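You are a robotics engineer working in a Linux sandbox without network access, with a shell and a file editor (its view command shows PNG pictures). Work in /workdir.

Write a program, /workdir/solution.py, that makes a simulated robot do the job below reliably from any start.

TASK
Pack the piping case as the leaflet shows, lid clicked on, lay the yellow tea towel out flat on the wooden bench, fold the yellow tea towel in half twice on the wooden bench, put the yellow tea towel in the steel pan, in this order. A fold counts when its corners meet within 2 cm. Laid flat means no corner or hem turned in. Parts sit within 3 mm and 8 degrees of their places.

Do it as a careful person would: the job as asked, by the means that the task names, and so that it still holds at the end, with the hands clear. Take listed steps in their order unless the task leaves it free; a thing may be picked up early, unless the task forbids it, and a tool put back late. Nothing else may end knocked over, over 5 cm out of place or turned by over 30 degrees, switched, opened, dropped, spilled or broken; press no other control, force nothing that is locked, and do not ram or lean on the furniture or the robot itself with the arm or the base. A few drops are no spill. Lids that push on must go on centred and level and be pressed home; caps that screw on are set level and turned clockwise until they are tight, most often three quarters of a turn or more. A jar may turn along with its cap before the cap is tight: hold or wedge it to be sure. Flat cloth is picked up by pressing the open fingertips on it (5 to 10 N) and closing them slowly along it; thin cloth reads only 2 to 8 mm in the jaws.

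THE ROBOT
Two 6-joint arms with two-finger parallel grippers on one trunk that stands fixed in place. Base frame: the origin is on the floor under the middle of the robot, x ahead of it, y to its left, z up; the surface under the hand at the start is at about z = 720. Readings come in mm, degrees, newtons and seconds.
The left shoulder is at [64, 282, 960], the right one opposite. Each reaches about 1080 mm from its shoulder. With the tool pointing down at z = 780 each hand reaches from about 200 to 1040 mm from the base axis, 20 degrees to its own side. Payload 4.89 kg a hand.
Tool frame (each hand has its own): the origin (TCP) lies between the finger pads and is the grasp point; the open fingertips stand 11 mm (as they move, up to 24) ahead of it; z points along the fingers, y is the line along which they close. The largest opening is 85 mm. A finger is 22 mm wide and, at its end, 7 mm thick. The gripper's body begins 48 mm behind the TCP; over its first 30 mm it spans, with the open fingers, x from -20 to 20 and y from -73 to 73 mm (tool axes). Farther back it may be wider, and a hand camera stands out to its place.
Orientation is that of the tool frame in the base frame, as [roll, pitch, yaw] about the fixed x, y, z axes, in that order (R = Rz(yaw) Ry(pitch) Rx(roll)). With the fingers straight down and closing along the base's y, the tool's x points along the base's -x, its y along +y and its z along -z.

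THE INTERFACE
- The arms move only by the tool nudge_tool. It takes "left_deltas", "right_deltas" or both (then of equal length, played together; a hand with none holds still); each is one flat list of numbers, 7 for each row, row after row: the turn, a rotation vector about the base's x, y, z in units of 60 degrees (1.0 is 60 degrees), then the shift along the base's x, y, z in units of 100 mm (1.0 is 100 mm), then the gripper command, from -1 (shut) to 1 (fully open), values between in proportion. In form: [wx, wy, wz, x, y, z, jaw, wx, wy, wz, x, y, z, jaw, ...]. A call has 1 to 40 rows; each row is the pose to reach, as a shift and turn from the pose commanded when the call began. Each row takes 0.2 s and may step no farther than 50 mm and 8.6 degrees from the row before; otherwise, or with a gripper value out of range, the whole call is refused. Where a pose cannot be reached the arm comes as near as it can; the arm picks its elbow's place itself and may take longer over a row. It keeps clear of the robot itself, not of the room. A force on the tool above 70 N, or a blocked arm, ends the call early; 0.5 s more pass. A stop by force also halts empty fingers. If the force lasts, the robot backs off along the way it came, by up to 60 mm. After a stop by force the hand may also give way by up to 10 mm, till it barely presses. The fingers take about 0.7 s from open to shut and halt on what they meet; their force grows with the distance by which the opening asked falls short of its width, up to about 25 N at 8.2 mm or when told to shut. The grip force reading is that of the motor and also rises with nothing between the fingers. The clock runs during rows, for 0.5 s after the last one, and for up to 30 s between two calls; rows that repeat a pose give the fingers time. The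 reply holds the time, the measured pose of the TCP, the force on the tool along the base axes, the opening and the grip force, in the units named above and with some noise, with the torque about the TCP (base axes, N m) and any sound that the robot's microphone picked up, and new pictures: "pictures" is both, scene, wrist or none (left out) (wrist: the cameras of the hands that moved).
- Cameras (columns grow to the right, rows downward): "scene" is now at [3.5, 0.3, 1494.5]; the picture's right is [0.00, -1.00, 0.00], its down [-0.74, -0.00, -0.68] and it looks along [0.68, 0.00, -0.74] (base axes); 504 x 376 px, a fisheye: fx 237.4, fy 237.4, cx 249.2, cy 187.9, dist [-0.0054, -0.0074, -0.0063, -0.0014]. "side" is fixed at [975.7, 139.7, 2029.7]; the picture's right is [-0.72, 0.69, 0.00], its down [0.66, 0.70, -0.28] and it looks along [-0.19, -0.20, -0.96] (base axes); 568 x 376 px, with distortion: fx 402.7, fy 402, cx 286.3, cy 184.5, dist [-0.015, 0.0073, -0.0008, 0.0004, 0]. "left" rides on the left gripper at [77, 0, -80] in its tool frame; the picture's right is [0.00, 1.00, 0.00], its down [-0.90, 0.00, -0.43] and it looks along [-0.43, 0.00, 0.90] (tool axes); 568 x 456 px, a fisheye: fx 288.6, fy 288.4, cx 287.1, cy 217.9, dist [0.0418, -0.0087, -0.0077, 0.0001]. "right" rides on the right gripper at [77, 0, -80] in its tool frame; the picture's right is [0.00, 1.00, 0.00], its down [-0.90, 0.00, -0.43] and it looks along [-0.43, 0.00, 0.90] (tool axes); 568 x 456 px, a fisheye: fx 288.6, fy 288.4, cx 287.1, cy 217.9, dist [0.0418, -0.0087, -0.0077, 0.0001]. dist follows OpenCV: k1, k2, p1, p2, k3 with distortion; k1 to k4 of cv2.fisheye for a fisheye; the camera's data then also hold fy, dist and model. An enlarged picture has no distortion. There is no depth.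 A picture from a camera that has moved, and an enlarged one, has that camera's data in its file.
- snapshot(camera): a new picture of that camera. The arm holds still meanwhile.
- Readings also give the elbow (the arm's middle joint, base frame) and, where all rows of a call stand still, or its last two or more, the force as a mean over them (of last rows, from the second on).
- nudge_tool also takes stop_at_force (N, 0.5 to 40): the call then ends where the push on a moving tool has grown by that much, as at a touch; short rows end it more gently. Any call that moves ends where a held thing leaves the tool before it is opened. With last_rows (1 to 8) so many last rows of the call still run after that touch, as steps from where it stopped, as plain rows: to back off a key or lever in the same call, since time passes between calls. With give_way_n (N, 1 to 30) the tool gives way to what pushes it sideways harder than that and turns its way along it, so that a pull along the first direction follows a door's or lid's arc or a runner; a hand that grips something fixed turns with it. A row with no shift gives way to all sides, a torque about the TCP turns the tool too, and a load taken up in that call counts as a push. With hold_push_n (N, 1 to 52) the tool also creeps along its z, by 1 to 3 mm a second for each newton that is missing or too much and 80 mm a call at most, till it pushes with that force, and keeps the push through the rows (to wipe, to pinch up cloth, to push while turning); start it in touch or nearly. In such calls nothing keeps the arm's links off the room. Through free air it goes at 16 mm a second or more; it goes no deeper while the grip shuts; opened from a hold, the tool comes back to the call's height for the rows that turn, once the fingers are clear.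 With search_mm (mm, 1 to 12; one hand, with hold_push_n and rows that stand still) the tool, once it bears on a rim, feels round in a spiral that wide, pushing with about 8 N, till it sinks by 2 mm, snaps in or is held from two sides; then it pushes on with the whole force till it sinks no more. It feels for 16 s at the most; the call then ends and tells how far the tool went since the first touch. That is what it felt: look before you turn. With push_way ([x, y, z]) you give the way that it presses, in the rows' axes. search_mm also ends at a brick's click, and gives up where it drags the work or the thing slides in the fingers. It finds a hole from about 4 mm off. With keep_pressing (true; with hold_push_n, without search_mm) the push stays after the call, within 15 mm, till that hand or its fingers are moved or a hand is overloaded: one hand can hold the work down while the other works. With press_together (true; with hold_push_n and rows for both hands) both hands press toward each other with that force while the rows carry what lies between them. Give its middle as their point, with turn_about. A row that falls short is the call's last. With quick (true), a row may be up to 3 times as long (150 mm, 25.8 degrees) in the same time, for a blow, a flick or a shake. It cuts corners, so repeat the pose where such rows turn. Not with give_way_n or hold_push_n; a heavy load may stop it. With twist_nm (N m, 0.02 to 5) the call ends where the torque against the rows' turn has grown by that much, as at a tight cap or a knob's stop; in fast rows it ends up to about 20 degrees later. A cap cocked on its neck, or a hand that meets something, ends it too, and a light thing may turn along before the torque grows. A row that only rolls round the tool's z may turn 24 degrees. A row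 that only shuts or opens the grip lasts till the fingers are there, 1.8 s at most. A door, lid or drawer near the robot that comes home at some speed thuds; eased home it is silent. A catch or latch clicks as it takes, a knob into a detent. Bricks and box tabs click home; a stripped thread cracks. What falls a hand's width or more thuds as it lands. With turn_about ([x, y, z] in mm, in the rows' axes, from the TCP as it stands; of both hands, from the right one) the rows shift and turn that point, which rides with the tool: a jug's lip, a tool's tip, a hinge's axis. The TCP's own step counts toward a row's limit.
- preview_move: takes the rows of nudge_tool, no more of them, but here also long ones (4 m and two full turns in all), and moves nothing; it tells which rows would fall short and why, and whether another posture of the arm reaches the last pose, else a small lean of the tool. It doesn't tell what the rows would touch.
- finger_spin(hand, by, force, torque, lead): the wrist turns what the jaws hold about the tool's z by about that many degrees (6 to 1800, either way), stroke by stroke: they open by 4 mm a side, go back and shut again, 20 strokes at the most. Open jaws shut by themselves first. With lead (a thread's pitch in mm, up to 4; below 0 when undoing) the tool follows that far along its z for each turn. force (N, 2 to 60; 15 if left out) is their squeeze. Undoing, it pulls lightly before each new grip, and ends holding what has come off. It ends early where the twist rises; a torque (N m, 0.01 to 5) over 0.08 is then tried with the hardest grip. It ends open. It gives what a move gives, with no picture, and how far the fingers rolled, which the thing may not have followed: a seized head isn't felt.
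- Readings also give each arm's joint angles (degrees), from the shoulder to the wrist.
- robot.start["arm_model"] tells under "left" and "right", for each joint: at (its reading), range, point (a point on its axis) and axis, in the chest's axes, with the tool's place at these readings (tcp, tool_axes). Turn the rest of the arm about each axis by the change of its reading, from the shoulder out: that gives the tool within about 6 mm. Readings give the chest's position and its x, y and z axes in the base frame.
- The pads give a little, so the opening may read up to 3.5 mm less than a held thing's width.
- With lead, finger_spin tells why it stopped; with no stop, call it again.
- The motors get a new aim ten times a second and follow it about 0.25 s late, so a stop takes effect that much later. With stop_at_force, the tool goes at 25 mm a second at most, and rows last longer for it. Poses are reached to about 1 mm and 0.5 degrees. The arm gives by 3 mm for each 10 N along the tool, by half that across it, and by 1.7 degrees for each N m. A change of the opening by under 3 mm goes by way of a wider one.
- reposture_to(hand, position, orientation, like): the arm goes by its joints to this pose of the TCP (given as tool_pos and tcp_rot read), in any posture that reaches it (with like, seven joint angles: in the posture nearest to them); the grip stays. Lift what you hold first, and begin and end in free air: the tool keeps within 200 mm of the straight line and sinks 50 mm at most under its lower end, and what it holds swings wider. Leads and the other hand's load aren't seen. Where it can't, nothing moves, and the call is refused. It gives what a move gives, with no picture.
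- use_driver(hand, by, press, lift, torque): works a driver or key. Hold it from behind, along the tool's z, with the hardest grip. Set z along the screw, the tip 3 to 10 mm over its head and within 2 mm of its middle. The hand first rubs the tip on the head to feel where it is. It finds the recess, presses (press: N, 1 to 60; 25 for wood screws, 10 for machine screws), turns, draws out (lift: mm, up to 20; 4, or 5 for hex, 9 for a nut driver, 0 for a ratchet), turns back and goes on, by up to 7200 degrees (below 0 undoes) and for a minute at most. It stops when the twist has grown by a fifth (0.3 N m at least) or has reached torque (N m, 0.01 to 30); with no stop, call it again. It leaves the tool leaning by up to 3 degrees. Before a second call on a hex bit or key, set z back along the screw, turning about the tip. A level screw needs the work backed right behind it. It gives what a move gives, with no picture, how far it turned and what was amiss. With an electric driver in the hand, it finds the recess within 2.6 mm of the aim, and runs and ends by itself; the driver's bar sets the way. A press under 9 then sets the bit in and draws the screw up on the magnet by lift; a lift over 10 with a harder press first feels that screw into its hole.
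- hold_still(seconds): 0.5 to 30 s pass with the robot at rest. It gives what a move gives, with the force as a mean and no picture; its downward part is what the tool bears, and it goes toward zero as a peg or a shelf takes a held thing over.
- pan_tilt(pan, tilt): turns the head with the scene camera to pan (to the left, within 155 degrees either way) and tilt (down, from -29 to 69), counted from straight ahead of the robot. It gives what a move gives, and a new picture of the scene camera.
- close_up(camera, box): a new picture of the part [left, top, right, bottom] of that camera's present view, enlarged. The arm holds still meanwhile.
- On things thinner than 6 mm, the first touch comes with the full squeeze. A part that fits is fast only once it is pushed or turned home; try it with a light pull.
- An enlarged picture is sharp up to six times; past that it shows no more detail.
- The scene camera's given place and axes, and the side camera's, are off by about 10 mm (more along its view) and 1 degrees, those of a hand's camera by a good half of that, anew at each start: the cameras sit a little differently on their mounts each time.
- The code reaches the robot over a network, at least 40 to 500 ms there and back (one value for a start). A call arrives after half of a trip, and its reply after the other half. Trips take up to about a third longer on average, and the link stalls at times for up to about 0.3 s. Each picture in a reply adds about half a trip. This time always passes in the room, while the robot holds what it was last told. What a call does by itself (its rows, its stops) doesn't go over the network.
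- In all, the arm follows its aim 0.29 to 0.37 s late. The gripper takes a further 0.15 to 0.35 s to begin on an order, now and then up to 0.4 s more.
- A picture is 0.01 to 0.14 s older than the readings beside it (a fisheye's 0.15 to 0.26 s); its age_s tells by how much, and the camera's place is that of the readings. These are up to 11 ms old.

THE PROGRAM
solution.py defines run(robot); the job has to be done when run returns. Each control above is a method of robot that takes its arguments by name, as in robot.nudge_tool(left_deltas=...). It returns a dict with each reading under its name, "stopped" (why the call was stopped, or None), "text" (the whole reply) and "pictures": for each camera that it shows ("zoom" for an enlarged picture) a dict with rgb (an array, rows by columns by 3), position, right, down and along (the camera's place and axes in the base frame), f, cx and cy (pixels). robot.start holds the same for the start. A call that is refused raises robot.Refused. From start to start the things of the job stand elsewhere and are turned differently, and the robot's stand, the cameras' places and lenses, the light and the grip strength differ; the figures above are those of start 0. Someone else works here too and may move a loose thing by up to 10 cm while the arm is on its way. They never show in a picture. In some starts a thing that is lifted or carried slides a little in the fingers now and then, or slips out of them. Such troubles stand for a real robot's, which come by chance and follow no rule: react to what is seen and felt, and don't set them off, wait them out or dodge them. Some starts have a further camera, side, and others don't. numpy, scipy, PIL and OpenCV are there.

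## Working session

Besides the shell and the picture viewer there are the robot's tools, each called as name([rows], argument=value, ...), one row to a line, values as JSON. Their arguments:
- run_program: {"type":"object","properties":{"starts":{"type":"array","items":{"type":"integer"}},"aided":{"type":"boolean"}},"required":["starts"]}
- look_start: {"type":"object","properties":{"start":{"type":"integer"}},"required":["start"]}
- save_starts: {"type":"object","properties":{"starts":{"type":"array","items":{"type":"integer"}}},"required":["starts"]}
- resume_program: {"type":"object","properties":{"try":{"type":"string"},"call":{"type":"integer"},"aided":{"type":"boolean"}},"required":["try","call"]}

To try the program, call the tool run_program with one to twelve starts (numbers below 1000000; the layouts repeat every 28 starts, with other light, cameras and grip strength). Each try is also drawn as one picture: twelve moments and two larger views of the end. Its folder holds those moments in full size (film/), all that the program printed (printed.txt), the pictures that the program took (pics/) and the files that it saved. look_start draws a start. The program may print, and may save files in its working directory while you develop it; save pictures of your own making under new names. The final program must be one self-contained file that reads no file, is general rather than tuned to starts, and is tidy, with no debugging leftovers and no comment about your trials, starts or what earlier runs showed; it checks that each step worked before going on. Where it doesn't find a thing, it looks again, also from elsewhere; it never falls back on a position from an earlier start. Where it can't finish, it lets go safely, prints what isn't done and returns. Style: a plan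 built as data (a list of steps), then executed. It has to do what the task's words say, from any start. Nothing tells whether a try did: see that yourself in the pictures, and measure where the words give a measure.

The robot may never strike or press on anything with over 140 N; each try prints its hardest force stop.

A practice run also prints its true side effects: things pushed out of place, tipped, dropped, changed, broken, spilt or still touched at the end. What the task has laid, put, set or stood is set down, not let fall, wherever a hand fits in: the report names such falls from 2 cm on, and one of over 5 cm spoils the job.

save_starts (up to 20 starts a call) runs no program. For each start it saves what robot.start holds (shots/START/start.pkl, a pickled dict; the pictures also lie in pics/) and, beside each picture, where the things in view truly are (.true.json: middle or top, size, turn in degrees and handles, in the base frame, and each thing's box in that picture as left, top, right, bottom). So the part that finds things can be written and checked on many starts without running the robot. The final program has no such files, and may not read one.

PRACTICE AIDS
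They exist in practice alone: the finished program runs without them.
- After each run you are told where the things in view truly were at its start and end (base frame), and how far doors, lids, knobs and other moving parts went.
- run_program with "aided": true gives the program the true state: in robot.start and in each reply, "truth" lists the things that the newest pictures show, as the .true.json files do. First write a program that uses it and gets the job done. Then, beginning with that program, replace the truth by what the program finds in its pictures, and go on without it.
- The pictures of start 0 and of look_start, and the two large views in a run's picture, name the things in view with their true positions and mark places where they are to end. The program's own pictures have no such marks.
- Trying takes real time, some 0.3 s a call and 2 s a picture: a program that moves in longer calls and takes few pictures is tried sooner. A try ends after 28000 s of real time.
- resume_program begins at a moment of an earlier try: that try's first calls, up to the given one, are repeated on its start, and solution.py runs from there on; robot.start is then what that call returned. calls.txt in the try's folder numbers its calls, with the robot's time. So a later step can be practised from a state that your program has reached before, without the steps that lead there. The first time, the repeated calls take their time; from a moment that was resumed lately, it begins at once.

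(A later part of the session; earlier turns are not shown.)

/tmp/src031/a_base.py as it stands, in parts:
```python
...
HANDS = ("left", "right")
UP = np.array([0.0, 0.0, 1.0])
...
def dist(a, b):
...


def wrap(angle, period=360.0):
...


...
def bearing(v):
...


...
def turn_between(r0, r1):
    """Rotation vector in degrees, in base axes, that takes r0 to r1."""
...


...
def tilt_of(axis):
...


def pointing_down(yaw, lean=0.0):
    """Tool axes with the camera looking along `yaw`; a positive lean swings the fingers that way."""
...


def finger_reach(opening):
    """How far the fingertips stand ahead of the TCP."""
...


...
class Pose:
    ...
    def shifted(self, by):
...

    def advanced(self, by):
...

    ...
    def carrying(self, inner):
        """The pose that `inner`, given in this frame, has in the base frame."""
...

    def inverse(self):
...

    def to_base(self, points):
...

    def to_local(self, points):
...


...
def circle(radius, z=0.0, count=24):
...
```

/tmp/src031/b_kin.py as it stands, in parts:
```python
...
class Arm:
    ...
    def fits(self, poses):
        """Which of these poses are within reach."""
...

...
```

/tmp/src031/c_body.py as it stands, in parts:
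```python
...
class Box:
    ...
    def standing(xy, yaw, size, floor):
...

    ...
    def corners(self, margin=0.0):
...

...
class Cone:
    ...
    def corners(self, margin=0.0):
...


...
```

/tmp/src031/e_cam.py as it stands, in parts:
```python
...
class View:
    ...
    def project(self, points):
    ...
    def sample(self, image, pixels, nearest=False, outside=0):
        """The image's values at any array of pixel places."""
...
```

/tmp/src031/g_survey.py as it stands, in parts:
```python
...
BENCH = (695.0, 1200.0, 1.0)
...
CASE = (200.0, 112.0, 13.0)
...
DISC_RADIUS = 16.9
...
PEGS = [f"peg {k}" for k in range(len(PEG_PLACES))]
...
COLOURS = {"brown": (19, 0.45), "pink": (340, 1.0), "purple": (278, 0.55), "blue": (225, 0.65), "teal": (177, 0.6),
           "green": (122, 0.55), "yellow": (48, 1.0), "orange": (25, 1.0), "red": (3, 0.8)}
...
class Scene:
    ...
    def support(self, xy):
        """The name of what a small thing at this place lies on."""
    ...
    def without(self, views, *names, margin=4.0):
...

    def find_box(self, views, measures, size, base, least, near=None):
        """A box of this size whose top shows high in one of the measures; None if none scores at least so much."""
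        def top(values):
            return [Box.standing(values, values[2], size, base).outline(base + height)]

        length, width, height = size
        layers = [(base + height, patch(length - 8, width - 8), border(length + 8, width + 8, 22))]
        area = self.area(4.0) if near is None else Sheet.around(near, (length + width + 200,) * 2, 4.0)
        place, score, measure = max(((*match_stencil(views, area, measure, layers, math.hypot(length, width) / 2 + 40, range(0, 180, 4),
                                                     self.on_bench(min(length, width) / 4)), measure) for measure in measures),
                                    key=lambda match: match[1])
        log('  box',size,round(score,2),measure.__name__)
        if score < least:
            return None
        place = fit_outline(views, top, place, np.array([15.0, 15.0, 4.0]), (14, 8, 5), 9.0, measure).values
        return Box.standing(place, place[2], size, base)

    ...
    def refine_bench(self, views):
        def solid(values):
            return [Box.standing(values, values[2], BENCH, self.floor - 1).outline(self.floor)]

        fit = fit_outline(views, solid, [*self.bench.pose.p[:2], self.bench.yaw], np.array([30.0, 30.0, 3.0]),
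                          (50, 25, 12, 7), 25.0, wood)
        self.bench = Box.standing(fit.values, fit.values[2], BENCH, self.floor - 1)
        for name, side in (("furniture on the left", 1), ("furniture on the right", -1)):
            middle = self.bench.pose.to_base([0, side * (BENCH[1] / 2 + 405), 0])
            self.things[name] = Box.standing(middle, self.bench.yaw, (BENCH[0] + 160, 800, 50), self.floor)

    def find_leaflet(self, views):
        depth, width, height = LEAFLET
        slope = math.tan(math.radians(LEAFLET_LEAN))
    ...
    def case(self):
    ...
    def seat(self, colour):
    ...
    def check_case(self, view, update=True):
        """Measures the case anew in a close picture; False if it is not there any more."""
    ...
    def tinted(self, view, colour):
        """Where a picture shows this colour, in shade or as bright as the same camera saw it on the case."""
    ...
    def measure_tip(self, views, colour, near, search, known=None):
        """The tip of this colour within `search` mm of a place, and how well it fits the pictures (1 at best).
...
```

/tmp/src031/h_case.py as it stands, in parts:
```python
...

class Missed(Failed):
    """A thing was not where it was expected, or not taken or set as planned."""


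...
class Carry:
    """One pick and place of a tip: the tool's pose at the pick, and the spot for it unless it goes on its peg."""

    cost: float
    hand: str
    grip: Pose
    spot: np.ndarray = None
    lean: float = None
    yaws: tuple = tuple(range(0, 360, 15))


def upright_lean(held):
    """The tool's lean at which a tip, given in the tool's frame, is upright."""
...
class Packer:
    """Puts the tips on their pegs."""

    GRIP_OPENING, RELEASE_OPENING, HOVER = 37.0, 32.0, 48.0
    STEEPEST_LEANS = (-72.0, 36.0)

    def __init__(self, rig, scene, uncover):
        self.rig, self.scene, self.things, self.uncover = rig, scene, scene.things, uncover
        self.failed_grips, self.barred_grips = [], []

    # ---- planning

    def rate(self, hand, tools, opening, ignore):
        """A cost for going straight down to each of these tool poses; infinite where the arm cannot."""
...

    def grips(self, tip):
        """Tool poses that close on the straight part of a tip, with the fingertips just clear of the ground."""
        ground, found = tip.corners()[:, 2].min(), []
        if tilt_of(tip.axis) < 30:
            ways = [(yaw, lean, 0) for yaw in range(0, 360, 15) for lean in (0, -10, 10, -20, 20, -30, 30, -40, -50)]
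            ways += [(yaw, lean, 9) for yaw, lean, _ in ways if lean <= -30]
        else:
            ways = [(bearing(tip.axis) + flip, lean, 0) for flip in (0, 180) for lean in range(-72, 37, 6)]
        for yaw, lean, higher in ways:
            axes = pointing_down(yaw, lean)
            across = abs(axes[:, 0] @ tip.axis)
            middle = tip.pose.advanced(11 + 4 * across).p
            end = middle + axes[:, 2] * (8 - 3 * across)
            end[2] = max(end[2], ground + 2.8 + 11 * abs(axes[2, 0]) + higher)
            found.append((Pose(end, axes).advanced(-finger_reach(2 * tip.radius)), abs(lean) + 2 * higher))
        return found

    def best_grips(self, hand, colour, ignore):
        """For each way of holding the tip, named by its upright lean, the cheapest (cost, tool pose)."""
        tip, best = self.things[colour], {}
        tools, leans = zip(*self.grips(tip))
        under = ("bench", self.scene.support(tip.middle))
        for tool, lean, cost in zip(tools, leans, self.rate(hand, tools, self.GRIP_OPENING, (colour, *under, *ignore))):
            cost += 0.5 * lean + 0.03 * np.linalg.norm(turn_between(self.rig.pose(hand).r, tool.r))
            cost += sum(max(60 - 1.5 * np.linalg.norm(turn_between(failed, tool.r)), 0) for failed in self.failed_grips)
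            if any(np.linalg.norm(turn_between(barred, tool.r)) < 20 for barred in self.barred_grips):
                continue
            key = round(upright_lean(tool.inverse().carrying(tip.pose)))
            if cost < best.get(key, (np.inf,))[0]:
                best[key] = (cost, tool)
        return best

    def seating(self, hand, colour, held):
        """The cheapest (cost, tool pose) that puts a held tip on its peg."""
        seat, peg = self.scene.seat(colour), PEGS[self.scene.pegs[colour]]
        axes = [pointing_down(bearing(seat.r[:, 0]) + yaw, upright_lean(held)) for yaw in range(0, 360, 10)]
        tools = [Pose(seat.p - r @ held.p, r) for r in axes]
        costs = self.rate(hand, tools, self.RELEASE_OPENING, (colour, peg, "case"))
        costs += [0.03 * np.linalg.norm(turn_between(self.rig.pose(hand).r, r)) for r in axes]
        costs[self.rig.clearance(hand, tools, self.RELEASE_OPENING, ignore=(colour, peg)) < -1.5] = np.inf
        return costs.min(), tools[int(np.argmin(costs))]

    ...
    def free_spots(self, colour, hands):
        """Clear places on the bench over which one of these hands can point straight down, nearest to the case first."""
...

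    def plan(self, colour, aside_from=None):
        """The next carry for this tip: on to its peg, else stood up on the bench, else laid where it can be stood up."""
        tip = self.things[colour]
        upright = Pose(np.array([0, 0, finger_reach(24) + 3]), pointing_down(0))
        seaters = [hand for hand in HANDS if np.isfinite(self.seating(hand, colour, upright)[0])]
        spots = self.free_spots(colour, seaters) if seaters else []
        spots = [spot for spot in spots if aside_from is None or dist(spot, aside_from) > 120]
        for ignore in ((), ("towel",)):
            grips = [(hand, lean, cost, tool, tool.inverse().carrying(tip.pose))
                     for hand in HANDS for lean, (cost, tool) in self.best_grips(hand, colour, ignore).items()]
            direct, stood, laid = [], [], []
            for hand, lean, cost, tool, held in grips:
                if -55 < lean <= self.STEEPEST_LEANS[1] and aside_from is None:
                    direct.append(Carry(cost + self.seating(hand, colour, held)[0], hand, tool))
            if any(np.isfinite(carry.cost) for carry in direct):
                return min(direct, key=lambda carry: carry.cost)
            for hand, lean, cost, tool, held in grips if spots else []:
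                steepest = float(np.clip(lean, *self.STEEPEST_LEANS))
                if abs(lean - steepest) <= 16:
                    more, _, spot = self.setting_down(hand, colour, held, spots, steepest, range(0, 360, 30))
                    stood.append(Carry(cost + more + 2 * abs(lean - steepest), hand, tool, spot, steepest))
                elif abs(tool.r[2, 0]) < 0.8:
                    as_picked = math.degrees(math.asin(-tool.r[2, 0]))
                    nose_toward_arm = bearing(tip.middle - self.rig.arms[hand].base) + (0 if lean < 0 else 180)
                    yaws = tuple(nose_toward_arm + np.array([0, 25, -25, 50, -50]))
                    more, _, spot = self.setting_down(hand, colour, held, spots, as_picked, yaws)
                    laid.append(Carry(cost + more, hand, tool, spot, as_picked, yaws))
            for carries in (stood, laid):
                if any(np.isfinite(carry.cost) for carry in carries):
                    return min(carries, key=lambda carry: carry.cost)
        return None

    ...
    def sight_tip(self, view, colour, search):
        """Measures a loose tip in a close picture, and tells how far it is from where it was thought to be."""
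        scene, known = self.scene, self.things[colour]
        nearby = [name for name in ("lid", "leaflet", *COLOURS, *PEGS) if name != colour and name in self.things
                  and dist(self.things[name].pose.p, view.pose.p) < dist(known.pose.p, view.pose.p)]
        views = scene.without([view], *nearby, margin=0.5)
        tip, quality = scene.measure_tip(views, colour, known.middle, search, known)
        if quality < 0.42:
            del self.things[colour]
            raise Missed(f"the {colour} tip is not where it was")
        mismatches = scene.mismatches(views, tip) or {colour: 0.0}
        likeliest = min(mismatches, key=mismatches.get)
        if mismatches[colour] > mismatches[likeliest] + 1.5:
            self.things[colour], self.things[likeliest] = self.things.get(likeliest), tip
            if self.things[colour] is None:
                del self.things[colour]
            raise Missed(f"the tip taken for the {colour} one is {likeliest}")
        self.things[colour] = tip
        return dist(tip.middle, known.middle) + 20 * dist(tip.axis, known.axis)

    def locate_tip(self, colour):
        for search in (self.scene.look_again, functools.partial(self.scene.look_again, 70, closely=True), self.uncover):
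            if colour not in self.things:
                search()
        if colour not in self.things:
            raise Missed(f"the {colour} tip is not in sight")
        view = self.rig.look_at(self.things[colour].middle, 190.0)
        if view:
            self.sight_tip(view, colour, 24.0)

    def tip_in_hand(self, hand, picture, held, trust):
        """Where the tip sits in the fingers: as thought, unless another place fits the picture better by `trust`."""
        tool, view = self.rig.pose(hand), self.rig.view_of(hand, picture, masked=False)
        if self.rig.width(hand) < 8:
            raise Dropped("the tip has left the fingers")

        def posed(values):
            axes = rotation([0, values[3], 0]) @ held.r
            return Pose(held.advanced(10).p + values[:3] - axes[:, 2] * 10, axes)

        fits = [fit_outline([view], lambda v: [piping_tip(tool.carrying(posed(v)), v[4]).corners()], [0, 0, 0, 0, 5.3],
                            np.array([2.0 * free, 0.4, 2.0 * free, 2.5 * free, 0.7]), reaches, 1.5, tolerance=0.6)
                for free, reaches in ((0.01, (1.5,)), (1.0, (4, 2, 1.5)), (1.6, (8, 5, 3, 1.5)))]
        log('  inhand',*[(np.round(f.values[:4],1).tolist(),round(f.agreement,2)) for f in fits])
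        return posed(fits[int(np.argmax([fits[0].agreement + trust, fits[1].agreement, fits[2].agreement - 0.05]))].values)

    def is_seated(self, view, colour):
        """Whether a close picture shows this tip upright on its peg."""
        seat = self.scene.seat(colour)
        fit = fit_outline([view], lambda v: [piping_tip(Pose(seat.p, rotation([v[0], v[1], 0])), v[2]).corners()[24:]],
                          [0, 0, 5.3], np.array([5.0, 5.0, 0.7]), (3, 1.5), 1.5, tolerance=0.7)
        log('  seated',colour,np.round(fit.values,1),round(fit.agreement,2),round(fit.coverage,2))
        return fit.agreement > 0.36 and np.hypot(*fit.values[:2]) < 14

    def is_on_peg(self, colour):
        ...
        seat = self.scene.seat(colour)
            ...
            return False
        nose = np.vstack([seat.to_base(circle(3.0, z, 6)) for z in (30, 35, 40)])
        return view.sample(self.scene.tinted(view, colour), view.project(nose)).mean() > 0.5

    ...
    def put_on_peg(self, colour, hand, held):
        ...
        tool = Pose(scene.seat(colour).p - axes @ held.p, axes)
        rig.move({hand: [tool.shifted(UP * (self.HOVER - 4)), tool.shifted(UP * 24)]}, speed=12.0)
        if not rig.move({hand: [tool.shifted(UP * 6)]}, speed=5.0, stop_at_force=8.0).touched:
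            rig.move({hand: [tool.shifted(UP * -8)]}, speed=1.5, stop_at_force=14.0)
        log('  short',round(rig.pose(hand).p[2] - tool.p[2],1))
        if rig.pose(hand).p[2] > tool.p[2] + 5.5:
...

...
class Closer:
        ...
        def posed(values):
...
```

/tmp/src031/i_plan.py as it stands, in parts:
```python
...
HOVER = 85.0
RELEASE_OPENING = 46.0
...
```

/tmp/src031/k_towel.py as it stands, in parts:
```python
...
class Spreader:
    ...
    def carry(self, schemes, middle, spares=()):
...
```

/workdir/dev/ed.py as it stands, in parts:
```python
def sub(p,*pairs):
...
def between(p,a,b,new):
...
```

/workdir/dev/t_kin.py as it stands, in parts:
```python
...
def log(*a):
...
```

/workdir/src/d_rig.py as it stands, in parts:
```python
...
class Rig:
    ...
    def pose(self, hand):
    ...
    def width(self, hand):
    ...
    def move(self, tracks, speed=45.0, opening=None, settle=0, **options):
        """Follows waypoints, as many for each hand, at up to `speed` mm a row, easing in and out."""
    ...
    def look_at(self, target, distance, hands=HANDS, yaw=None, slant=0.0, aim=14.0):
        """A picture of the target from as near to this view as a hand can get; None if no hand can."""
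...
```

```bash
cd /workdir && cat src/a_base.py src/d_rig.py && cat exp/obs.py exp/rec.py && cat dev/t_lie.py
```

```text
import contextlib
import copy
import functools
import itertools
import math
import time
from dataclasses import dataclass, field, replace

import cv2
import numpy as np
from scipy import ndimage
from scipy.optimize import least_squares, linear_sum_assignment
from scipy.spatial.distance import cdist
from scipy.spatial.transform import Rotation

HANDS = ("left", "right")
UP = np.array([0.0, 0.0, 1.0])
FULL_OPENING = 85.0


class Failed(Exception):
    """A step could not be done."""


# ---------------------------------------------------------------- geometry

def unit(v):
    v = np.asarray(v, float)
    return v / max(np.linalg.norm(v), 1e-9)


def dist(a, b):
    return float(np.linalg.norm(np.asarray(a, float) - np.asarray(b, float)))


def wrap(angle, period=360.0):
    return (angle + period / 2) % period - period / 2


def ramp(x, zero, one):
    return np.clip((x - zero) / (one - zero), 0, 1)


def heading(angle):
    return np.array([math.cos(math.radians(angle)), math.sin(math.radians(angle)), 0.0])


def bearing(v):
    return math.degrees(math.atan2(v[1], v[0]))


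def at_height(xy, z):
    return np.array([xy[0], xy[1], z], float)


def turn(axis, angle):
    return rotation(unit(axis) * angle)


def turn_between(r0, r1):
    """Rotation vector in degrees, in base axes, that takes r0 to r1."""
    return Rotation.from_matrix(r1 @ r0.T).as_rotvec(degrees=True)


def rotation(vector):
    return Rotation.from_rotvec(vector, degrees=True).as_matrix()


def tilt_of(axis):
    return math.degrees(math.acos(np.clip(axis[2], -1, 1)))


def pointing_down(yaw, lean=0.0):
    """Tool axes with the camera looking along `yaw`; a positive lean swings the fingers that way."""
    return turn(UP, yaw) @ turn([0, 1, 0], -lean) @ np.diag([-1.0, 1.0, -1.0])


def finger_reach(opening):
    """How far the fingertips stand ahead of the TCP."""
    return 24.0 - 13.2 * (max(opening - 12.0, 0.0) / 73.0) ** 2.2


@dataclass
class Pose:
    p: np.ndarray
    r: np.ndarray

    def shifted(self, by):
        return Pose(self.p + np.asarray(by, float), self.r)

    def advanced(self, by):
        return Pose(self.p + self.r[:, 2] * by, self.r)

    def toward(self, other, share):
        return Pose(self.p + (other.p - self.p) * share, rotation(turn_between(self.r, other.r) * share) @ self.r)

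    def carrying(self, inner):
        """The pose that `inner`, given in this frame, has in the base frame."""
        return Pose(self.to_base(inner.p), self.r @ inner.r)

    def inverse(self):
        return Pose(-self.p @ self.r, self.r.T)

    def to_base(self, points):
        return np.asarray(points, float) @ self.r.T + self.p

    def to_local(self, points):
        return (np.asarray(points, float) - self.p) @ self.r


def level_frame(point, yaw):
    return Pose(np.array(point, float), np.column_stack([heading(yaw), heading(yaw + 90), UP]))


def stacked(poses):
    return np.array([q.p for q in poses]), np.array([q.r for q in poses])


def line(start, goal, step=15.0):
    """Closely spaced poses after start, up to goal."""
    count = int(max(dist(start.p, goal.p) / step, np.linalg.norm(turn_between(start.r, goal.r)) / 5)) + 1
    return [start.toward(goal, (k + 1) / count) for k in range(count)]


def other(hand):
    return HANDS[1 - HANDS.index(hand)]


def circle(radius, z=0.0, count=24):
    return np.array([at_height(heading(360 * k / count) * radius, z) for k in range(count)])
# ---------------------------------------------------------------- moving the robot

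class Dropped(Failed):
    """What a hand held has left it."""


class Blocked(Failed):
    """A move is not possible, or did not get to its end."""


class OutOfReach(Blocked):
    """A move has ended short of a pose that the arm cannot take."""


@dataclass
class Outcome:
    touched: bool
    sounds: str


def pressing(force):
    """The options of a move that keeps pushing straight down."""
    return dict(hold_push_n=force, push_way=[0, 0, -1])


class Rig:
    """The robot's controls, with a record of where its arms are and what they have to keep clear of."""

    ARM_GAP, LINK_MARGIN = 14.0, 8.0
    TRUNK = {"crossbeam": ((28, 0, -182), (300, 1160, 40)), "mast": ((-90, 0, 200), (90, 90, 720)),
             "head": ((-45, 0, 560), (150, 160, 170))}

    def __init__(self, robot):
        self.robot = robot
        self.reading = robot.start
        self.arms = {hand: Arm(hand, robot.start) for hand in HANDS}
        self.opening = {hand: self.width(hand) if self.width(hand) > 8 else 0.0 for hand in HANDS}
        self.mounts = {camera: np.zeros(6) for camera in HANDS + ("scene",)}
        self.floor = 720.0
        chest = np.array(robot.start["chest position"])
        self.things = {name: Box(Pose(chest + middle, np.eye(3)), np.array(size, float)) for name, (middle, size) in self.TRUNK.items()}

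    # ---- readings

    def pose(self, hand):
        axes = Rotation.from_euler("xyz", self.reading[hand + "_tcp_rot"], degrees=True).as_matrix()
        return Pose(np.array(self.reading[hand + "_tool_pos"], float), axes)

    def fingertips(self, hand):
        return self.pose(hand).advanced(finger_reach(self.width(hand))).p

    def width(self, hand):
        return float(self.reading[hand + "_gripper_width"])

    def squeeze(self, hand):
        return float(self.reading[hand + "_finger_force"])

    def spread(self, hand):
        """How far apart the fingers are, or are about to be."""
        return max(self.opening[hand], self.width(hand))

    def force(self, hand):
        return np.array(self.reading.get(hand + "_mean force", self.reading[hand + "_ft_force"]), float)

    def picture(self, camera):
        return self.robot.snapshot(camera=camera)["pictures"][camera]

    def look(self, camera):
        """A new picture, with the robot's own parts marked as hidden."""
        return self.view_of(camera, self.picture(camera))

    def close_up(self, camera, box, masked=True):
        reply = self.robot.close_up(camera=camera, box=[int(round(v)) for v in box])
        return self.view_of(camera, reply["pictures"]["zoom"], masked)

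    def view_of(self, camera, picture, masked=True):
        view = View(camera, picture, self.mounts[camera])
        for hand in HANDS:
            centres, radii = body_spheres(self.arms[hand], [self.pose(hand)], self.width(hand))
            view.hide(centres[0], radii)
        if masked and camera in HANDS:
            view.hide_gripper(self.pose(camera), self.width(camera), 1.5 if self.mounts[camera].any() else 8.0)
        return view

    # ---- what is in the way

    def clearance(self, hand, poses, opening=None, load=(), ignore=()):
        """For each pose, the least gap between the arm and the room."""
        opening = self.spread(hand) if opening is None else opening
        centres, radii = body_spheres(self.arms[hand], poses, opening, load)
        gaps = centres[..., 2] - self.floor
        if "bench" in ignore:
            gaps = np.where(radii > 7, gaps, np.inf)
        for name, box in self.things.items():
            if name not in ignore:
                gaps = np.minimum(gaps, box.distance(centres))
        return (gaps - radii - self.LINK_MARGIN * (radii > LINK_RADIUS)).min(1)

    def arm_gap(self, tracks):
        """For each row of the hands' tracks, the gap between the arms; a hand without a track stands still."""
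        return gap_between(*(body_spheres(self.arms[hand], tracks.get(hand, [self.pose(hand)]), self.spread(hand))
                             for hand in HANDS))

    # ---- moves

    def play(self, rows, **options):
        """Sends rows of (pose, opening) for one hand or both, in as many calls as it takes."""
        origin = {hand: self.pose(hand) for hand in rows}
        count, done, sounds = len(next(iter(rows.values()))), 0, ""
        while done < count:
            first, done = done, done + 1
            while done < min(count, first + 40) and all(
                    np.linalg.norm(turn_between(origin[hand].r, rows[hand][done][0].r)) < 160 for hand in rows):
                done += 1
            deltas = {}
            for hand, track in rows.items():
                numbers = []
                for pose, opening in track[first:done]:
                    numbers += [*turn_between(origin[hand].r, pose.r) / 60, *(pose.p - origin[hand].p) / 100,
                                np.clip(2 * opening / FULL_OPENING - 1, -1, 1)]
                    self.opening[hand] = opening
                deltas[hand + "_deltas"] = [float(v) for v in numbers]
                origin[hand] = pose
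            reply = self.reading = self.robot.nudge_tool(pictures="none", **deltas, **options)
            sounds += str(reply.get("heard", ""))
            stopped = reply["stopped"] or ""
            if "held thing" in stopped:
                raise Dropped(stopped)
            if "as much as was asked" in stopped or (stopped and "search_mm" in options):
                return Outcome(True, sounds)
            if stopped:
                raise Blocked(stopped)
            if "out of reach" in reply["text"]:
                raise OutOfReach("a pose was out of reach")
        return Outcome(False, sounds)

    def move(self, tracks, speed=45.0, opening=None, settle=0, **options):
        """Follows waypoints, as many for each hand, at up to `speed` mm a row, easing in and out."""
        tracks = {hand: [self.pose(hand)] + list(track) for hand, track in tracks.items()}
        legs = np.max([[max(dist(a.p, b.p) / speed, np.linalg.norm(turn_between(a.r, b.r)) / 7.5, 1e-6)
                        for a, b in zip(track, track[1:])] for track in tracks.values()], 0)
        marks = np.concatenate([[0], np.cumsum(legs)])
        easing = [0.4, 0.75] if speed > 12 and marks[-1] > 1.5 else []
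        steps = easing + [1.0] * max(math.ceil(marks[-1] - 2 * sum(easing)), 0 if easing else 1) + easing[::-1]
        places = np.interp(np.cumsum(steps) / sum(steps) * marks[-1], marks, np.arange(len(marks)))
        rows = {}
        for hand, track in tracks.items():
            jaw = self.opening[hand] if opening is None else opening
            legs = np.minimum(places.astype(int), len(track) - 2)
            rows[hand] = [(track[k].toward(track[k + 1], s - k), jaw) for k, s in zip(legs, places)]
            rows[hand] += rows[hand][-1:] * settle
        return self.play(rows, **options)

    def shift(self, hand, by, **how):
        return self.move({hand: [self.pose(hand).shifted(by)]}, **how)

    def rise(self, hands, level):
        """Lifts these hands to a level, as straight up as their arms allow and as far as they keep clear of each other."""
        goals = {hand: self._raised(self.arms[hand], self.pose(hand), level) or self.pose(hand).advanced(-60) for hand in hands}
        tracks = {hand: [self.pose(hand).toward(goal, share) for share in np.linspace(0, 1, 11)] for hand, goal in goals.items()}
        gaps = self.arm_gap(tracks)
        last = max(int(np.argmin(np.append(gaps > min(self.ARM_GAP, gaps[0] - 2), False))) - 1, 3)
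        with contextlib.suppress(OutOfReach):
            self.move({hand: [track[last]] for hand, track in tracks.items()}, 22.0)

    def jaws(self, hands, opening, over=1, wait=0, **options):
        """Opens or shuts the fingers evenly over some rows, in place."""
        return self.play({hand: [(self.pose(hand), self.opening[hand] + (opening - self.opening[hand]) * min(k / over, 1))
                                 for k in range(1, over + wait + 1)] for hand in hands}, **options)

    def set_down(self, hand):
        """Lowers what a hand holds straight down till it rests, lets go of it and withdraws."""
        with contextlib.suppress(Failed):
            self.shift(hand, UP * (self.floor - self.fingertips(hand)[2]), speed=4.0, stop_at_force=4.0)
        self.jaws([hand], self.width(hand) + 15, wait=2)
        self.shift(hand, UP * 50, speed=20.0)

    def route(self, hand, goal, start=None, beside=None, margin=12.0, **how):
        """A clear way to goal, as low and direct as will do, with the other hand at `beside`; None if there is none."""
        arm, start, beside = self.arms[hand], start or self.pose(hand), beside or self.pose(other(hand))
        ends = self.clearance(hand, [start, goal], **how)
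        if not arm.fits([goal])[0] or ends[1] < 0 or self.arm_gap({hand: [goal], other(hand): [beside]})[0] < self.ARM_GAP:
            return None
        detours = [(0, 0), (90, 0), (60, 120), (200, 60)]
        for (apart, aside), level in itertools.product(detours, self.floor + np.array([0, 90, 130, 180, 250, 330, 420])):
            vias = []
            for end in (start, goal):
                away = (end.advanced(-150).p - beside.advanced(-150).p) * [1, 1, 0]
                detour = (unit(away) * apart + [0, aside * arm.mirror[1], 0]) * (np.linalg.norm(away) < 450)
                vias.append(self._raised(arm, end.shifted(detour), level))
            if not all(vias):
                continue
            path = [start] + line(start, vias[0]) + arm.swing(*vias) + line(vias[1], goal)
            needed = np.minimum(margin, [min(ends[k] + 0.15 * dist(q.p, end.p) - 1 for k, end in enumerate((start, goal)))
                                         for q in path])
            if arm.follows(path) and (self.clearance(hand, path, **how) >= needed).all():
                gaps = self.arm_gap({hand: path, other(hand): [beside]})
                if gaps.min() > min(self.ARM_GAP, gaps[0] - 2):
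                    return path[1:]
        return None

    @staticmethod
    def _raised(arm, pose, level):
        """The pose lifted to a level, and drawn in or out as far as the arm needs to reach it."""
        if pose.p[2] >= level:
            return pose
        inward = unit((arm.base - pose.p) * [1, 1, 0])
        options = [Pose(at_height(pose.p + inward * by, level), pose.r) for by in (0, 20, 45, 80, 130, 200, -40, -90)]
        fits = arm.fits(options)
        return options[int(np.argmax(fits))] if fits.any() else None

    def travel(self, hand, goal, speed=45.0, opening=None, settle=0, **how):
        """Goes to goal by a clear way; the other arm, if it holds nothing, withdraws first."""
        if self.is_empty(other(hand)):
            self.park(other(hand))
        path = self.route(hand, goal, opening=max(self.spread(hand), opening or 0), **how)
        if path is None:
            raise Blocked(f"the {hand} hand has no clear way")
        self.move({hand: path}, speed, opening, settle)

    def travel_to_any(self, options, opening=None, margin=15.0, speed=45.0, **how):
        """Goes to the first of these (hand, pose) that can be reached, and tells which hand went; else None."""
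        usable = np.zeros(len(options), bool)
        for hand in HANDS:
            own = [k for k, option in enumerate(options) if option[0] == hand]
            if own:
                poses = [options[k][1] for k in own]
                usable[own] = self.arms[hand].fits(poses) & (self.clearance(hand, poses, opening, **how) > margin)
                if not self.is_empty(other(hand)):
                    usable[own] &= self.arm_gap({hand: poses}) > 2 * self.ARM_GAP
        for k in np.flatnonzero(usable)[:8]:
            try:
                self.travel(*options[k], speed, opening, settle=1, **how)
                return options[k][0]
            except Blocked:
                continue
        return None

    def look_at(self, target, distance, hands=HANDS, yaw=None, slant=0.0, aim=14.0):
        """A picture of the target from as near to this view as a hand can get; None if no hand can."""
        ranked = []
        for hand in hands:
            away = np.asarray(target) - self.arms[hand].base
            for tilt in slant + np.arange(0, 60 - slant, 8.0):
                for swing in (0, 25, -25, 50, -50, 80, -80, 115, -115, 180):
                    for farther in (1.0, 1.2, 1.5, 2.0):
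                        pose = camera_pose(target, distance * farther, (bearing(away) if yaw is None else yaw) + swing, tilt, aim)
                        cost = tilt + 0.25 * abs(swing) + 30 * farther + np.linalg.norm(away) / 25
                        ranked.append((cost, hand, pose))
        hand = self.travel_to_any([option[1:] for option in sorted(ranked, key=lambda option: option[0])], FULL_OPENING)
        return hand and self.look(hand)

    def is_empty(self, hand):
        return self.opening[hand] > 5

    def resting_pose(self, hand):
        arm = self.arms[hand]
        return Pose(arm.base + np.array([330, 170, 170]) * arm.mirror, pointing_down(20 * arm.mirror[1]))

    def is_parked(self, hand):
        return dist(self.pose(hand).p, self.resting_pose(hand).p) < 10

    def way_round(self, hand, goal):
        """A way to goal for an arm that is caught behind the other one: its joints first swing it into the open."""
        arm, start = self.arms[hand], self.pose(hand)
        swings = itertools.product((-25, -10, 0, 15), (-50, -25, -10, 0), (-30, 0, 25, 45), (-60, -30, 0, 30), (-30, 0, 30), (0,))
        vias = [arm.pose(arm.joints(start) + swing) for swing in swings]
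        gaps = np.where(arm.fits(vias) & (self.clearance(hand, vias) > 20), self.arm_gap({hand: vias}), 0)
        needed = min(self.clearance(hand, [start])[0] - 1, 12), min(self.arm_gap({})[0] - 2, self.ARM_GAP)
        paths = (arm.swing(start, via) for via, gap in zip(vias, gaps) if gap > 2 * self.ARM_GAP)
        clear = (path for path in paths
                 if self.arm_gap({hand: path}).min() > needed[1] and self.clearance(hand, path).min() > needed[0] and arm.follows(path))
        for path in sorted(clear, key=lambda path: -self.arm_gap({hand: path[-1:]})[0])[:10]:
            rest = self.route(hand, goal, path[-1])
            if rest:
                return path + rest
        return None

    def park(self, hand):
        if not self.is_parked(hand):
            path = self.route(hand, self.resting_pose(hand)) or self.way_round(hand, self.resting_pose(hand))
            if path is None:
                raise Blocked(f"the {hand} hand has no clear way back")
            self.move({hand: path})
import os,re
START=int(re.search(r'start(\d+)',os.getcwd()).group(1)) if 'start' in os.getcwd() else 0
CAP=4000
G={}
class TimeUp(BaseException): pass
_log=log
def tlog(robot,what):
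    t=robot.truth.get('yellow tea towel')
    if t:
        C=np.array(t['own_corners']); D=cdist(C,C)
        _log('TRUTH',what,'open',t['lies_open'],'top',t['top_z'],'corners',C.astype(int).tolist(),'d01,32,03,12,02,13',np.round([D[0,1],D[3,2],D[0,3],D[1,2],D[0,2],D[1,3]]).astype(int).tolist())
def peek(what):
    rig=G['rig']; robot=rig.robot; robot.tag=what; robot.truth.pop('yellow tea towel',None)
    for h in rig.opening:
        if not rig.is_empty(h): robot.snapshot(camera=h)
    tlog(robot,what); _log('  tips',np.array([rig.fingertips(h) for h in HANDS]).astype(int).tolist()); robot.tag=''
def log(*a):
    if a[0]=='PEEK': return 'rig' in G and a[1]=='laid' and peek(a[1])
    _log(*a)
_run=run
def run(robot):
    import traceback
    robot=Rec(robot); ow=ClothHands.watch; ol=Rig.look; oh=ClothHands.holds_all; om=Folder.pan_has_moved; orl=ClothHands.release
    if START%4==0: Closer.PUSH=6.0
    def watch(self,place=None):
        G['rig']=self.rig; robot.tag='watch'; c=ow(self,place); tlog(robot,'watch'); robot.tag=''; return c
    def look(self,camera):
        if time.time()-robot.t0>CAP: raise TimeUp()
        return ol(self,camera)
    def holds_all(self,hand,aim):
        robot.tag='gather'; ok=oh(self,hand,aim); tlog(robot,'gather'); _log('  tips',[self.rig.fingertips(hand).astype(int).tolist()]); robot.tag=''
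        return ok
    def pan_has_moved(self,hand):
        robot.tag='overpan'; r=om(self,hand); tlog(robot,'overpan'); robot.tag=''; G['pan']=1; return r
    def release(self,hands,scheme=None):
        if G.pop('pan',0): peek('inpan')
        orl(self,hands,scheme)
    ClothHands.watch=watch; Rig.look=look; ClothHands.holds_all=holds_all; Folder.pan_has_moved=pan_has_moved; ClothHands.release=release
    try: _run(robot)
    except TimeUp: log('TIMEUP'); print('TIMEUP')
    except Exception: log(traceback.format_exc()); print('CRASH')

# ======== development only: logs every call, keeps readings beside pictures
import json as _json
_LOG=[]
def log(*a):
    if not _LOG: _LOG.append(open('log.txt','a'))
    print(*a,file=_LOG[0],flush=True)
def _js(o): return o.tolist() if hasattr(o,'tolist') else str(o)
class Rec:
    def __init__(s,robot):
        s._r=robot; s.start=robot.start; s.Refused=robot.Refused; s.truth={}; s.n=0; s.tag=''; s.last=robot.start; s.t0=time.time()
        s._take(robot.start); s.f=open('shots.jsonl','a')
    def _take(s,r):
        tr=r.get('truth')
        if tr:
            for t in (tr['things'] if isinstance(tr,dict) else tr): s.truth[t['name']]=t
        if 'left_tool_pos' in r: s.last=r
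    def __getattr__(s,name):
        def call(**kw):
            t=time.time(); r=getattr(s._r,name)(**kw); s._take(r)
            if name!='preview_move': s.n+=1
            hands=[h for h in HANDS if h+'_deltas' in kw]
            odd=[f'{k}:{str(v)[:90]}' for k,v in r.items() if not k.startswith(('left_','right_','left joints','right joints','chest','head','stopped')) and k not in('text','pictures','time','truth')]
            log(f"#{s.n} t{r.get('time',0):.0f} r{time.time()-s.t0:.0f} {name[:5]}",kw.get('camera',''),*[f"{h[0]}{len(kw[h+'_deltas'])//7} {r[h+'_tool_pos']} F{r.get(h+'_mean force',r[h+'_ft_force'])} w{r[h+'_gripper_width']} g{r[h+'_finger_force']}" for h in hands],(r.get('stopped') or '')[:60],*odd)
            for cam,p in (r.get('pictures') or {}).items():
                print(_json.dumps(dict(n=s.n,cam=cam,camera=kw.get('camera',cam),tag=s.tag,pic={k:v for k,v in p.items() if k!='rgb'},reading={k:v for k,v in s.last.items() if k.startswith(('left_','right_'))},truth=s.truth),default=_js),file=s.f,flush=True)
            return r
        return call
"""python dev/t_lie.py N... : can a lying tip be dealt with? (random places in the case and round it)"""
import sys
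_a=sys.argv; sys.argv=[a for a in _a if not a.isdigit()]
exec(open('/workdir/dev/t_kin.py').read())
def tipscene(n,packed):
    rb,rig,sc,T=mkscene(n); t=T['piping case']; sc.set_case([*t['centre'][:2],t['yaw']]); sc.pegs={c:k for k,c in enumerate(COLOURS)}
    t=T['case lid']; sc.set_lid(level_frame(at_height(t['centre'],785),t['yaw']))
    mkcloth(sc,[at_height(T['yellow tea towel']['centre'],722)+circle(110)])
    pk=Packer(rig,sc,None)
    for c in list(COLOURS)[:packed]: pk.note_packed(c)
    return rig,sc,pk
def desc(c): return 'NONE' if c is None else ('peg' if c.spot is None else 'spot')+c.hand[0]+str(round(c.cost))
def why(pk,c):
    up=Pose(np.array([0, 0, finger_reach(24) + 3]), pointing_down(0)); se=[h for h in HANDS if np.isfinite(pk.seating(h,c,up)[0])]
    return f"NONE(g{[len(pk.best_grips(h,c,('towel',))) for h in HANDS]},se{len(se)},sp{len(pk.free_spots(c,se)) if se else 0})".replace(' ','')
if __name__=='__main__' and 'one' in _a:
    rig,sc,pk=tipscene(21,3); sc.things['blue']=resting_tip([463,600],45+12,103,728); print(desc(pk.plan('blue')))
    for h in HANDS: print(h,{k:round(v[0]) for k,v in pk.best_grips(h,'blue',()).items()})
for n in [int(a) for a in _a[1:] if a.isdigit()]:
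    rng=np.random.default_rng(n); out={'case':[],'near':[]}; t0=time.time()
    for where in ['case']*6+['near']*8:
        packed=rng.integers(0,9); rig,sc,pk=tipscene(n,packed); c=list(COLOURS)[packed]
        for _ in range(5000):
            xy=sc.case.to_base([*rng.uniform(-1,1,2)*([95,50] if where=='case' else [230,330]),0])
            if (sc.support(xy)=='case')!=(where=='case') or not sc.on_bench(30)(xy): continue
            tip=resting_tip(xy,rng.uniform(0,360),103,sc.ground(xy)); P=np.vstack([tip.corners(),tip.pose.to_base(circle(8.5,30))])
            if min(th.distance(P+UP*.5).min() for k,th in sc.things.items() if k!='towel')>0 and sc.things['towel'].plan_distance(xy)>20: break
        sc.things[c]=tip; r=pk.plan(c); out[where].append(desc(r) if r else why(pk,c))
    print(n,*out['case'],'|',*out['near'],round(time.time()-t0),flush=True)
```

```bash
cd /workdir && cat > /tmp/e1.py <<'EOF'
exec(open('/workdir/dev/ed.py').read())
H='src/h_case.py'
sub(H,'''    yaws: tuple = tuple(range(0, 360, 15))
''','''    yaws: tuple = tuple(range(0, 360, 15))
    opening: float = GRIP_OPENING
''','''class Missed(Failed):''','''GRIP_OPENING, NARROW_OPENING, PEG_OPENING = 37.0, 31.0, 32.0


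class Missed(Failed):''','''    GRIP_OPENING, RELEASE_OPENING, HOVER = 37.0, 32.0, 48.0
''','''    HOVER = 48.0
''')
s=open(H).read().replace('self.GRIP_OPENING','GRIP_OPENING').replace('self.RELEASE_OPENING','PEG_OPENING'); open(H,'w').write(s)
between(H,'    def grips(self, tip):','    def seating(self','''    def grips(self, tip, cramped):
        """Tool poses that close on the straight part of a tip, with the fingertips just clear of the ground, each with a cost.
        Where it lies `cramped`, grips that are askew, higher or off its middle will do too."""
        ground, found = tip.corners()[:, 2].min(), []
        if tilt_of(tip.axis) < 30:
            ways = [(yaw, lean, 0, 0) for yaw in range(0, 360, 15) for lean in (0, -10, 10, -20, 20, -30, 30, -40, -50)]
            ways += [(yaw, lean, 9, 0) for yaw, lean, _, _ in ways if lean <= -30 or cramped]
        else:
            ways = [(bearing(tip.axis) + flip, lean, 0, 0) for flip in (0, 180) for lean in range(-72, 37, 6)]
            ways += [(yaw + askew, lean, higher, along) for yaw, lean, _, _ in ways if cramped and lean > -42
                     for askew, higher, along in itertools.product((0, -12, 12), (0, 6), (0, -6, -12, 7))]
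        for yaw, lean, higher, along in ways:
            axes = pointing_down(yaw, lean)
            across = abs(axes[:, 0] @ tip.axis)
            middle = tip.pose.advanced(11 + 4 * across + along).p
            end = middle + axes[:, 2] * (8 - 3 * across)
            end[2] = max(end[2], ground + 2.8 + 11 * abs(axes[2, 0]) + higher)
            found.append((Pose(end, axes).advanced(-finger_reach(2 * tip.radius)), 0.5 * abs(lean) + higher + abs(along)))
        return found

    def best_grips(self, hand, colour, opening, ignore):
        """For each way of holding the tip, named by its upright lean, the cheapest (cost, tool pose)."""
        tip, best = self.things[colour], {}
        tools, surcharges = zip(*self.grips(tip, opening < GRIP_OPENING))
        under = ("bench", self.scene.support(tip.middle))
        for tool, cost in zip(tools, self.rate(hand, tools, opening, (colour, *under, *ignore)) + surcharges):
            cost += 0.03 * np.linalg.norm(turn_between(self.rig.pose(hand).r, tool.r))
            cost += sum(max(60 - 1.5 * np.linalg.norm(turn_between(failed, tool.r)), 0) for failed in self.failed_grips)
            if any(np.linalg.norm(turn_between(barred, tool.r)) < 20 for barred in self.barred_grips):
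                continue
            key = round(upright_lean(tool.inverse().carrying(tip.pose)))
            if cost < best.get(key, (np.inf,))[0]:
                best[key] = (cost, tool)
        return best

''')
sub(H,'''    def plan(self, colour, aside_from=None):''','''    def seaters(self, colour):
        """The hands that could put this tip on its peg if it stood upright, with as little lean as will do."""
        for lean in (0, 20, 34, -30):
            held = Pose(np.zeros(3), pointing_down(0, lean)).advanced(-finger_reach(24) - 3).inverse()
            hands = [hand for hand in HANDS if np.isfinite(self.seating(hand, colour, held)[0])]
            if hands:
                return hands
        return HANDS

    def plan(self, colour, aside_from=None):''','''        upright = Pose(np.array([0, 0, finger_reach(24) + 3]), pointing_down(0))
        seaters = [hand for hand in HANDS if np.isfinite(self.seating(hand, colour, upright)[0])]
        spots = self.free_spots(colour, seaters) if seaters else []
        spots = [spot for spot in spots if aside_from is None or dist(spot, aside_from) > 120]
        for ignore in ((), ("towel",)):
''','''        spots = [spot for spot in self.free_spots(colour, self.seaters(colour)) if aside_from is None or dist(spot, aside_from) > 120]
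        for opening, ignore in ((GRIP_OPENING, ()), (GRIP_OPENING, ("towel",)), (NARROW_OPENING, ("towel",))):
''','self.best_grips(hand, colour, ignore).items()','self.best_grips(hand, colour, opening, ignore).items()',
'''                return min(direct, key=lambda carry: carry.cost)''','''                return replace(min(direct, key=lambda carry: carry.cost), opening=opening)''',
'''                    return min(carries, key=lambda carry: carry.cost)''','''                    return replace(min(carries, key=lambda carry: carry.cost), opening=opening)''',
'opening=GRIP_OPENING, settle=1, ignore=("towel", colour))','opening=carry.opening, settle=1, ignore=("towel", colour))',
'''        views = scene.without([view], *nearby, margin=0.5)
''','''        views = scene.without([view], *nearby, margin=0.5)
        if scene.support(known.middle) == "case":
            views = scene.without_likes(views, colour)
''',
'''    def locate_tip(self, colour):
        for search in (self.scene.look_again, functools.partial(self.scene.look_again, 70, closely=True), self.uncover):
''','''    def search_case(self, colour):
        """Looks whether this tip has fallen into the case."""
        scene, view = self.scene, self.rig.look_at(self.scene.case.p, 230.0)
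        if view and scene.check_case(view):
            views = scene.without_likes(scene.without([view], "lid"), colour)
            tip, quality = scene.measure_tip(views, colour, scene.case.p, CASE[0] / 2)
            log('  incase',colour,round(quality,2),tip and np.round(scene.case.to_local(tip.middle)))
            if quality > 0.45 and scene.support(tip.middle) == "case":
                self.things[colour] = tip

    def locate_tip(self, colour):
        for search in (functools.partial(self.search_case, colour), self.scene.look_again,
                       functools.partial(self.scene.look_again, 70, closely=True), self.uncover):
''',
'''        return posed(fits[int(np.argmax([fits[0].agreement + trust, fits[1].agreement, fits[2].agreement - 0.05]))].values)''',
'''        kept, near, far = (fit.agreement for fit in fits)
        return posed(fits[int(np.argmax([kept + trust, near, far - 0.05 - max(0.62 - far, 0)]))].values)''',
'''    def is_seated(self, view, colour):
        """Whether a close picture shows this tip upright on its peg."""''','''    def is_seated(self, view, colour, least=0.36):
        """Whether a close picture shows this tip upright on its peg."""''',
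'return fit.agreement > 0.36 and','return fit.agreement > least and',
'''        return view.sample(self.scene.tinted(view, colour), view.project(nose)).mean() > 0.5''',
'''        return view.sample(self.scene.tinted(view, colour), view.project(nose)).mean() > 0.5 or self.is_seated(view, colour, 0.55)''',
'''speed=12.0)
        if not rig.move({hand: [tool.shifted(UP * 6)]}''','''speed=12.0)
        if rig.width(hand) < 17:
            raise Missed(f"the {colour} tip has slid in the fingers")
        if not rig.move({hand: [tool.shifted(UP * 6)]}''')
G='src/g_survey.py'
sub(G,'''    def find_box(self, views''','''    def without_likes(self, views, colour):
        """These views without the discs, the pegs and the packed tips that have nearly this colour."""
        likes = [name for name in COLOURS if abs(wrap(COLOURS[name][0] - COLOURS[colour][0])) < 45]
        views = self.without(views, *(name if name in self.packed else PEGS[self.pegs[name]] for name in likes), margin=1.0)
        return [view.without([self.seat(name).p + circle(DISC_RADIUS + 1) for name in likes]) for view in views]

    def find_box(self, views''',
'''(BENCH[0] + 160, 800, 50), self.floor)
''','''(BENCH[0] + 160, 800, 50), self.floor)
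        behind = self.bench.pose.to_base([BENCH[0] / 2 + 330, 0, 0])
        self.things["furniture behind"] = Box.standing(behind, self.bench.yaw, (600, BENCH[1] + 800, 420), self.floor)
''')
EOF
python /tmp/e1.py && sed -i 's/pk.best_grips(h,c,(.towel.,))/pk.best_grips(h,c,31.,("towel",))/; s/f"NONE(g{\[len(pk.best_grips(h,c,31.,("towel",)))/f"NONE(g{[len(pk.best_grips(h,c,31.,TW))/; s/^def desc/TW=("towel",)\ndef desc/' dev/t_lie.py && python dev/build.py rec obs && python dev/lint.py; sed -n 1,45p dev/t_kin.py; (python dev/t_lie.py 21 5 & python dev/t_lie.py 9 27; wait); cat dev/lib.py | head -50
```

```text
3176 lines
unused box_around
"""offline kinematic test of the towel pipeline with ideal cloth: python dev/t_kin.py N..."""
import sys
VERB='-v' in sys.argv
OUT=[]
V=dict(back=12,hem=45,lean1=50,lean2=48,force2=8.4,step=5.5,open=64,force4=8)
def log(*a):
    OUT.append(' '.join(map(str,a)))
    if VERB: print(*a)
exec(open('/workdir/dev/lib.py').read())
np.set_printoptions(suppress=True,linewidth=200,precision=1)
class KinRobot:
    def __init__(s,n):
        s.start=start(n); s.r=dict(s.start); s.time=0; s.rig=None; s.mingap=999; s.minclear=999; s.layers=0
    def nudge_tool(s,pictures=None,**kw):
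        rig=s.rig; r=dict(s.r); tr={}
        for h in HANDS:
            if h+'_deltas' not in kw: continue
            D=np.reshape(kw[h+'_deltas'],(-1,7)); P=rig.pose(h)
            st=np.diff(np.vstack([np.zeros(7),D]),axis=0)
            assert np.linalg.norm(st[:,3:6],axis=1).max()<=.5001 and max(np.linalg.norm(turn_between(rotation(a*60),rotation(b*60))) for a,b in zip(np.vstack([np.zeros(3),D[:-1,:3]]),D[:,:3]))<=8.6,('step',st)
            tr[h]=[Pose(P.p+d[3:6]*100,rotation(d[:3]*60)@P.r) for d in D]
            if 'stop_at_force' in kw:
                if len([k for k in kw if 'deltas' in k])==2: pass
                else: tr[h]=[q for q in tr[h] if q.advanced(finger_reach(rig.opening[h])).p[2]-11*abs(q.r[2,0])>720] or [P]
        if len(tr)==2 and 'stop_at_force' in kw:
            ok=[k for k in range(len(tr['left'])) if dist(tr['left'][k].advanced(24).p,tr['right'][k].advanced(24).p)<=s.span] or [0]
            tr={h:tr[h][:ok[-1]+1] for h in tr}
        for h in tr:
            J,f,_=rig.arms[h].solve(*stacked(tr[h])); a=rig.arms[h]
            if not ((J>=a.low-[3,3,9,4,8,3])&(J<=a.high+[3,3,9,4,8,3])).all(): log('!! unreachable row',h,np.round(J[~f][0]))
            c=rig.clearance(h,tr[h],ignore=('bench','towel')).min(); s.minclear=min(s.minclear,c)
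            if c<6: log('!! close',h,round(c),[n for n in rig.things if n!='towel' and rig.clearance(h,tr[h],ignore=('bench','towel',n)).min()>c+.1],len(tr[h]),np.round(tr[h][-1].p),rig.spread(h))
            Q=tr[h][-1]; w=(np.reshape(kw[h+'_deltas'],(-1,7))[-1,6]+1)*42.5
            r[h+'_tool_pos']=Q.p.tolist(); r[h+'_tcp_rot']=Rotation.from_matrix(Q.r).as_euler('xyz',degrees=True).tolist(); r[h+'_gripper_width']=max(w,{0:2.4,1:4.,2:9.}[s.layers]); r[h+'_finger_force']=25.
        g=rig.arm_gap(tr); s.mingap=min(s.mingap,g.min())
        if g.min()<9:
            import traceback; log('!! gap',round(g.min()),int(g.argmin()),len(g),[f.name for f in traceback.extract_stack()[-7:-2]])
        pass; s.time+=.2*len(next(iter(tr.values())))+.8
        r['stopped']=None; r['text']=''; s.r=r; return r
def mkscene(n):
    rb=KinRobot(n); rig=Rig(rb); rb.rig=rig; sc=Scene(rig); T=truth(n); B=T['wooden bench']; yaw=B['yaw']-90; yaw=wrap(yaw,180) if abs(wrap(yaw,180))<44 else 45
    sc.bench=Box.standing(B['top'],yaw,BENCH,719); F=level_frame(at_height(B['top'],720)-heading(yaw)*347.5,yaw)
    t=T['piping case']; sc.things['case']=Box.standing(t['centre'],t['yaw'],CASE,720); sc.set_lid(level_frame(at_height(t['centre'],783),t['yaw']))
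    t=T['towel pan']; b=Box.standing(t['top'],t['yaw'],PAN,720); sc.things['pan']=Tray(b.pose,b.size)
    sc.things['board']=Box.standing(F.to_base([314,335,0]),yaw,BOARD,720)
9 spotl55 spotr28 spotl51 spotl63 spotl31 NONE(g[0,0],se1,sp24) | spotl28 spotl58 spotl69 spotl74 spotl64 spotr32 spotl70 spotl52 14
21 spotl73 spotl62 spotl64 spotr74 spotr19 spotl90 | spotl65 NONE(g[0,0],se0,sp0) spotl30 spotl41 spotl28 spotl28 spotl38 spotl44 15
5 NONE(g[0,0],se1,sp21) spotl23 spotl67 spotl50 spotr98 spotl61 | spotl10 NONE(g[0,0],se1,sp21) spotr26 spotl39 spotl39 spotl7 NONE(g[0,0],se1,sp21) spotl40 13
27 spotr36 spotl42 spotl78 pegl70 pegl56 spotl29 | spotr49 pegr66 spotr54 pegr79 spotl39 spotr24 spotr41 spotr13 22
import sys,glob,json,pickle,os
sys.path.insert(0,'/workdir/dev')
from truth import truth,start
from mont import mont
for f in sorted(glob.glob('/workdir/src/*.py')): exec(compile(open(f).read(),f,'exec'))
def bgr(i): return np.ascontiguousarray(i[...,::-1])
def show(ims,cols,labels=None,size=None,out='/workdir/view/a.png'): cv2.imwrite(out,mont([bgr(i) if i.ndim==3 else i for i in ims],cols,labels,size))
def loadpic(png):
    d=json.load(open(png[:-3]+'json')); d['rgb']=bgr(cv2.imread(png)); return d
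class Still:
    """fake robot that only returns the start pictures"""
    def __init__(s,n): s.start=start(n)
    def snapshot(s,camera): return {'pictures':{camera:s.start['pictures'][camera]}}
def shots(run):
    out=[json.loads(l) for l in open(f'/workdir/runs/{run}/shots.jsonl')]
    pngs=[p for p in sorted(glob.glob(f'/workdir/runs/{run}/pics/*.png'),key=lambda p:int(os.path.basename(p).split('_')[0])) if not os.path.basename(p).startswith('000')]
    pngs=pngs[len(pngs)-len(out):] if len(pngs)>len(out) else pngs
    for d,p in zip(out,pngs):
        assert p.endswith(d['cam']+'.png'),(p,d['cam']); d['png']=p
    return [d for d in out if 'png' in d]
class Fake:
    def __init__(s,n): s.start=start(n%28)
def mkrig(run): return Rig(Fake(int(run.split('start')[1])))
def mkview(rig,d):
    rig.reading=d['reading']; p=dict(d['pic']); p['rgb']=bgr(cv2.imread(d['png'])); return rig.view_of(d['camera'],p)
```

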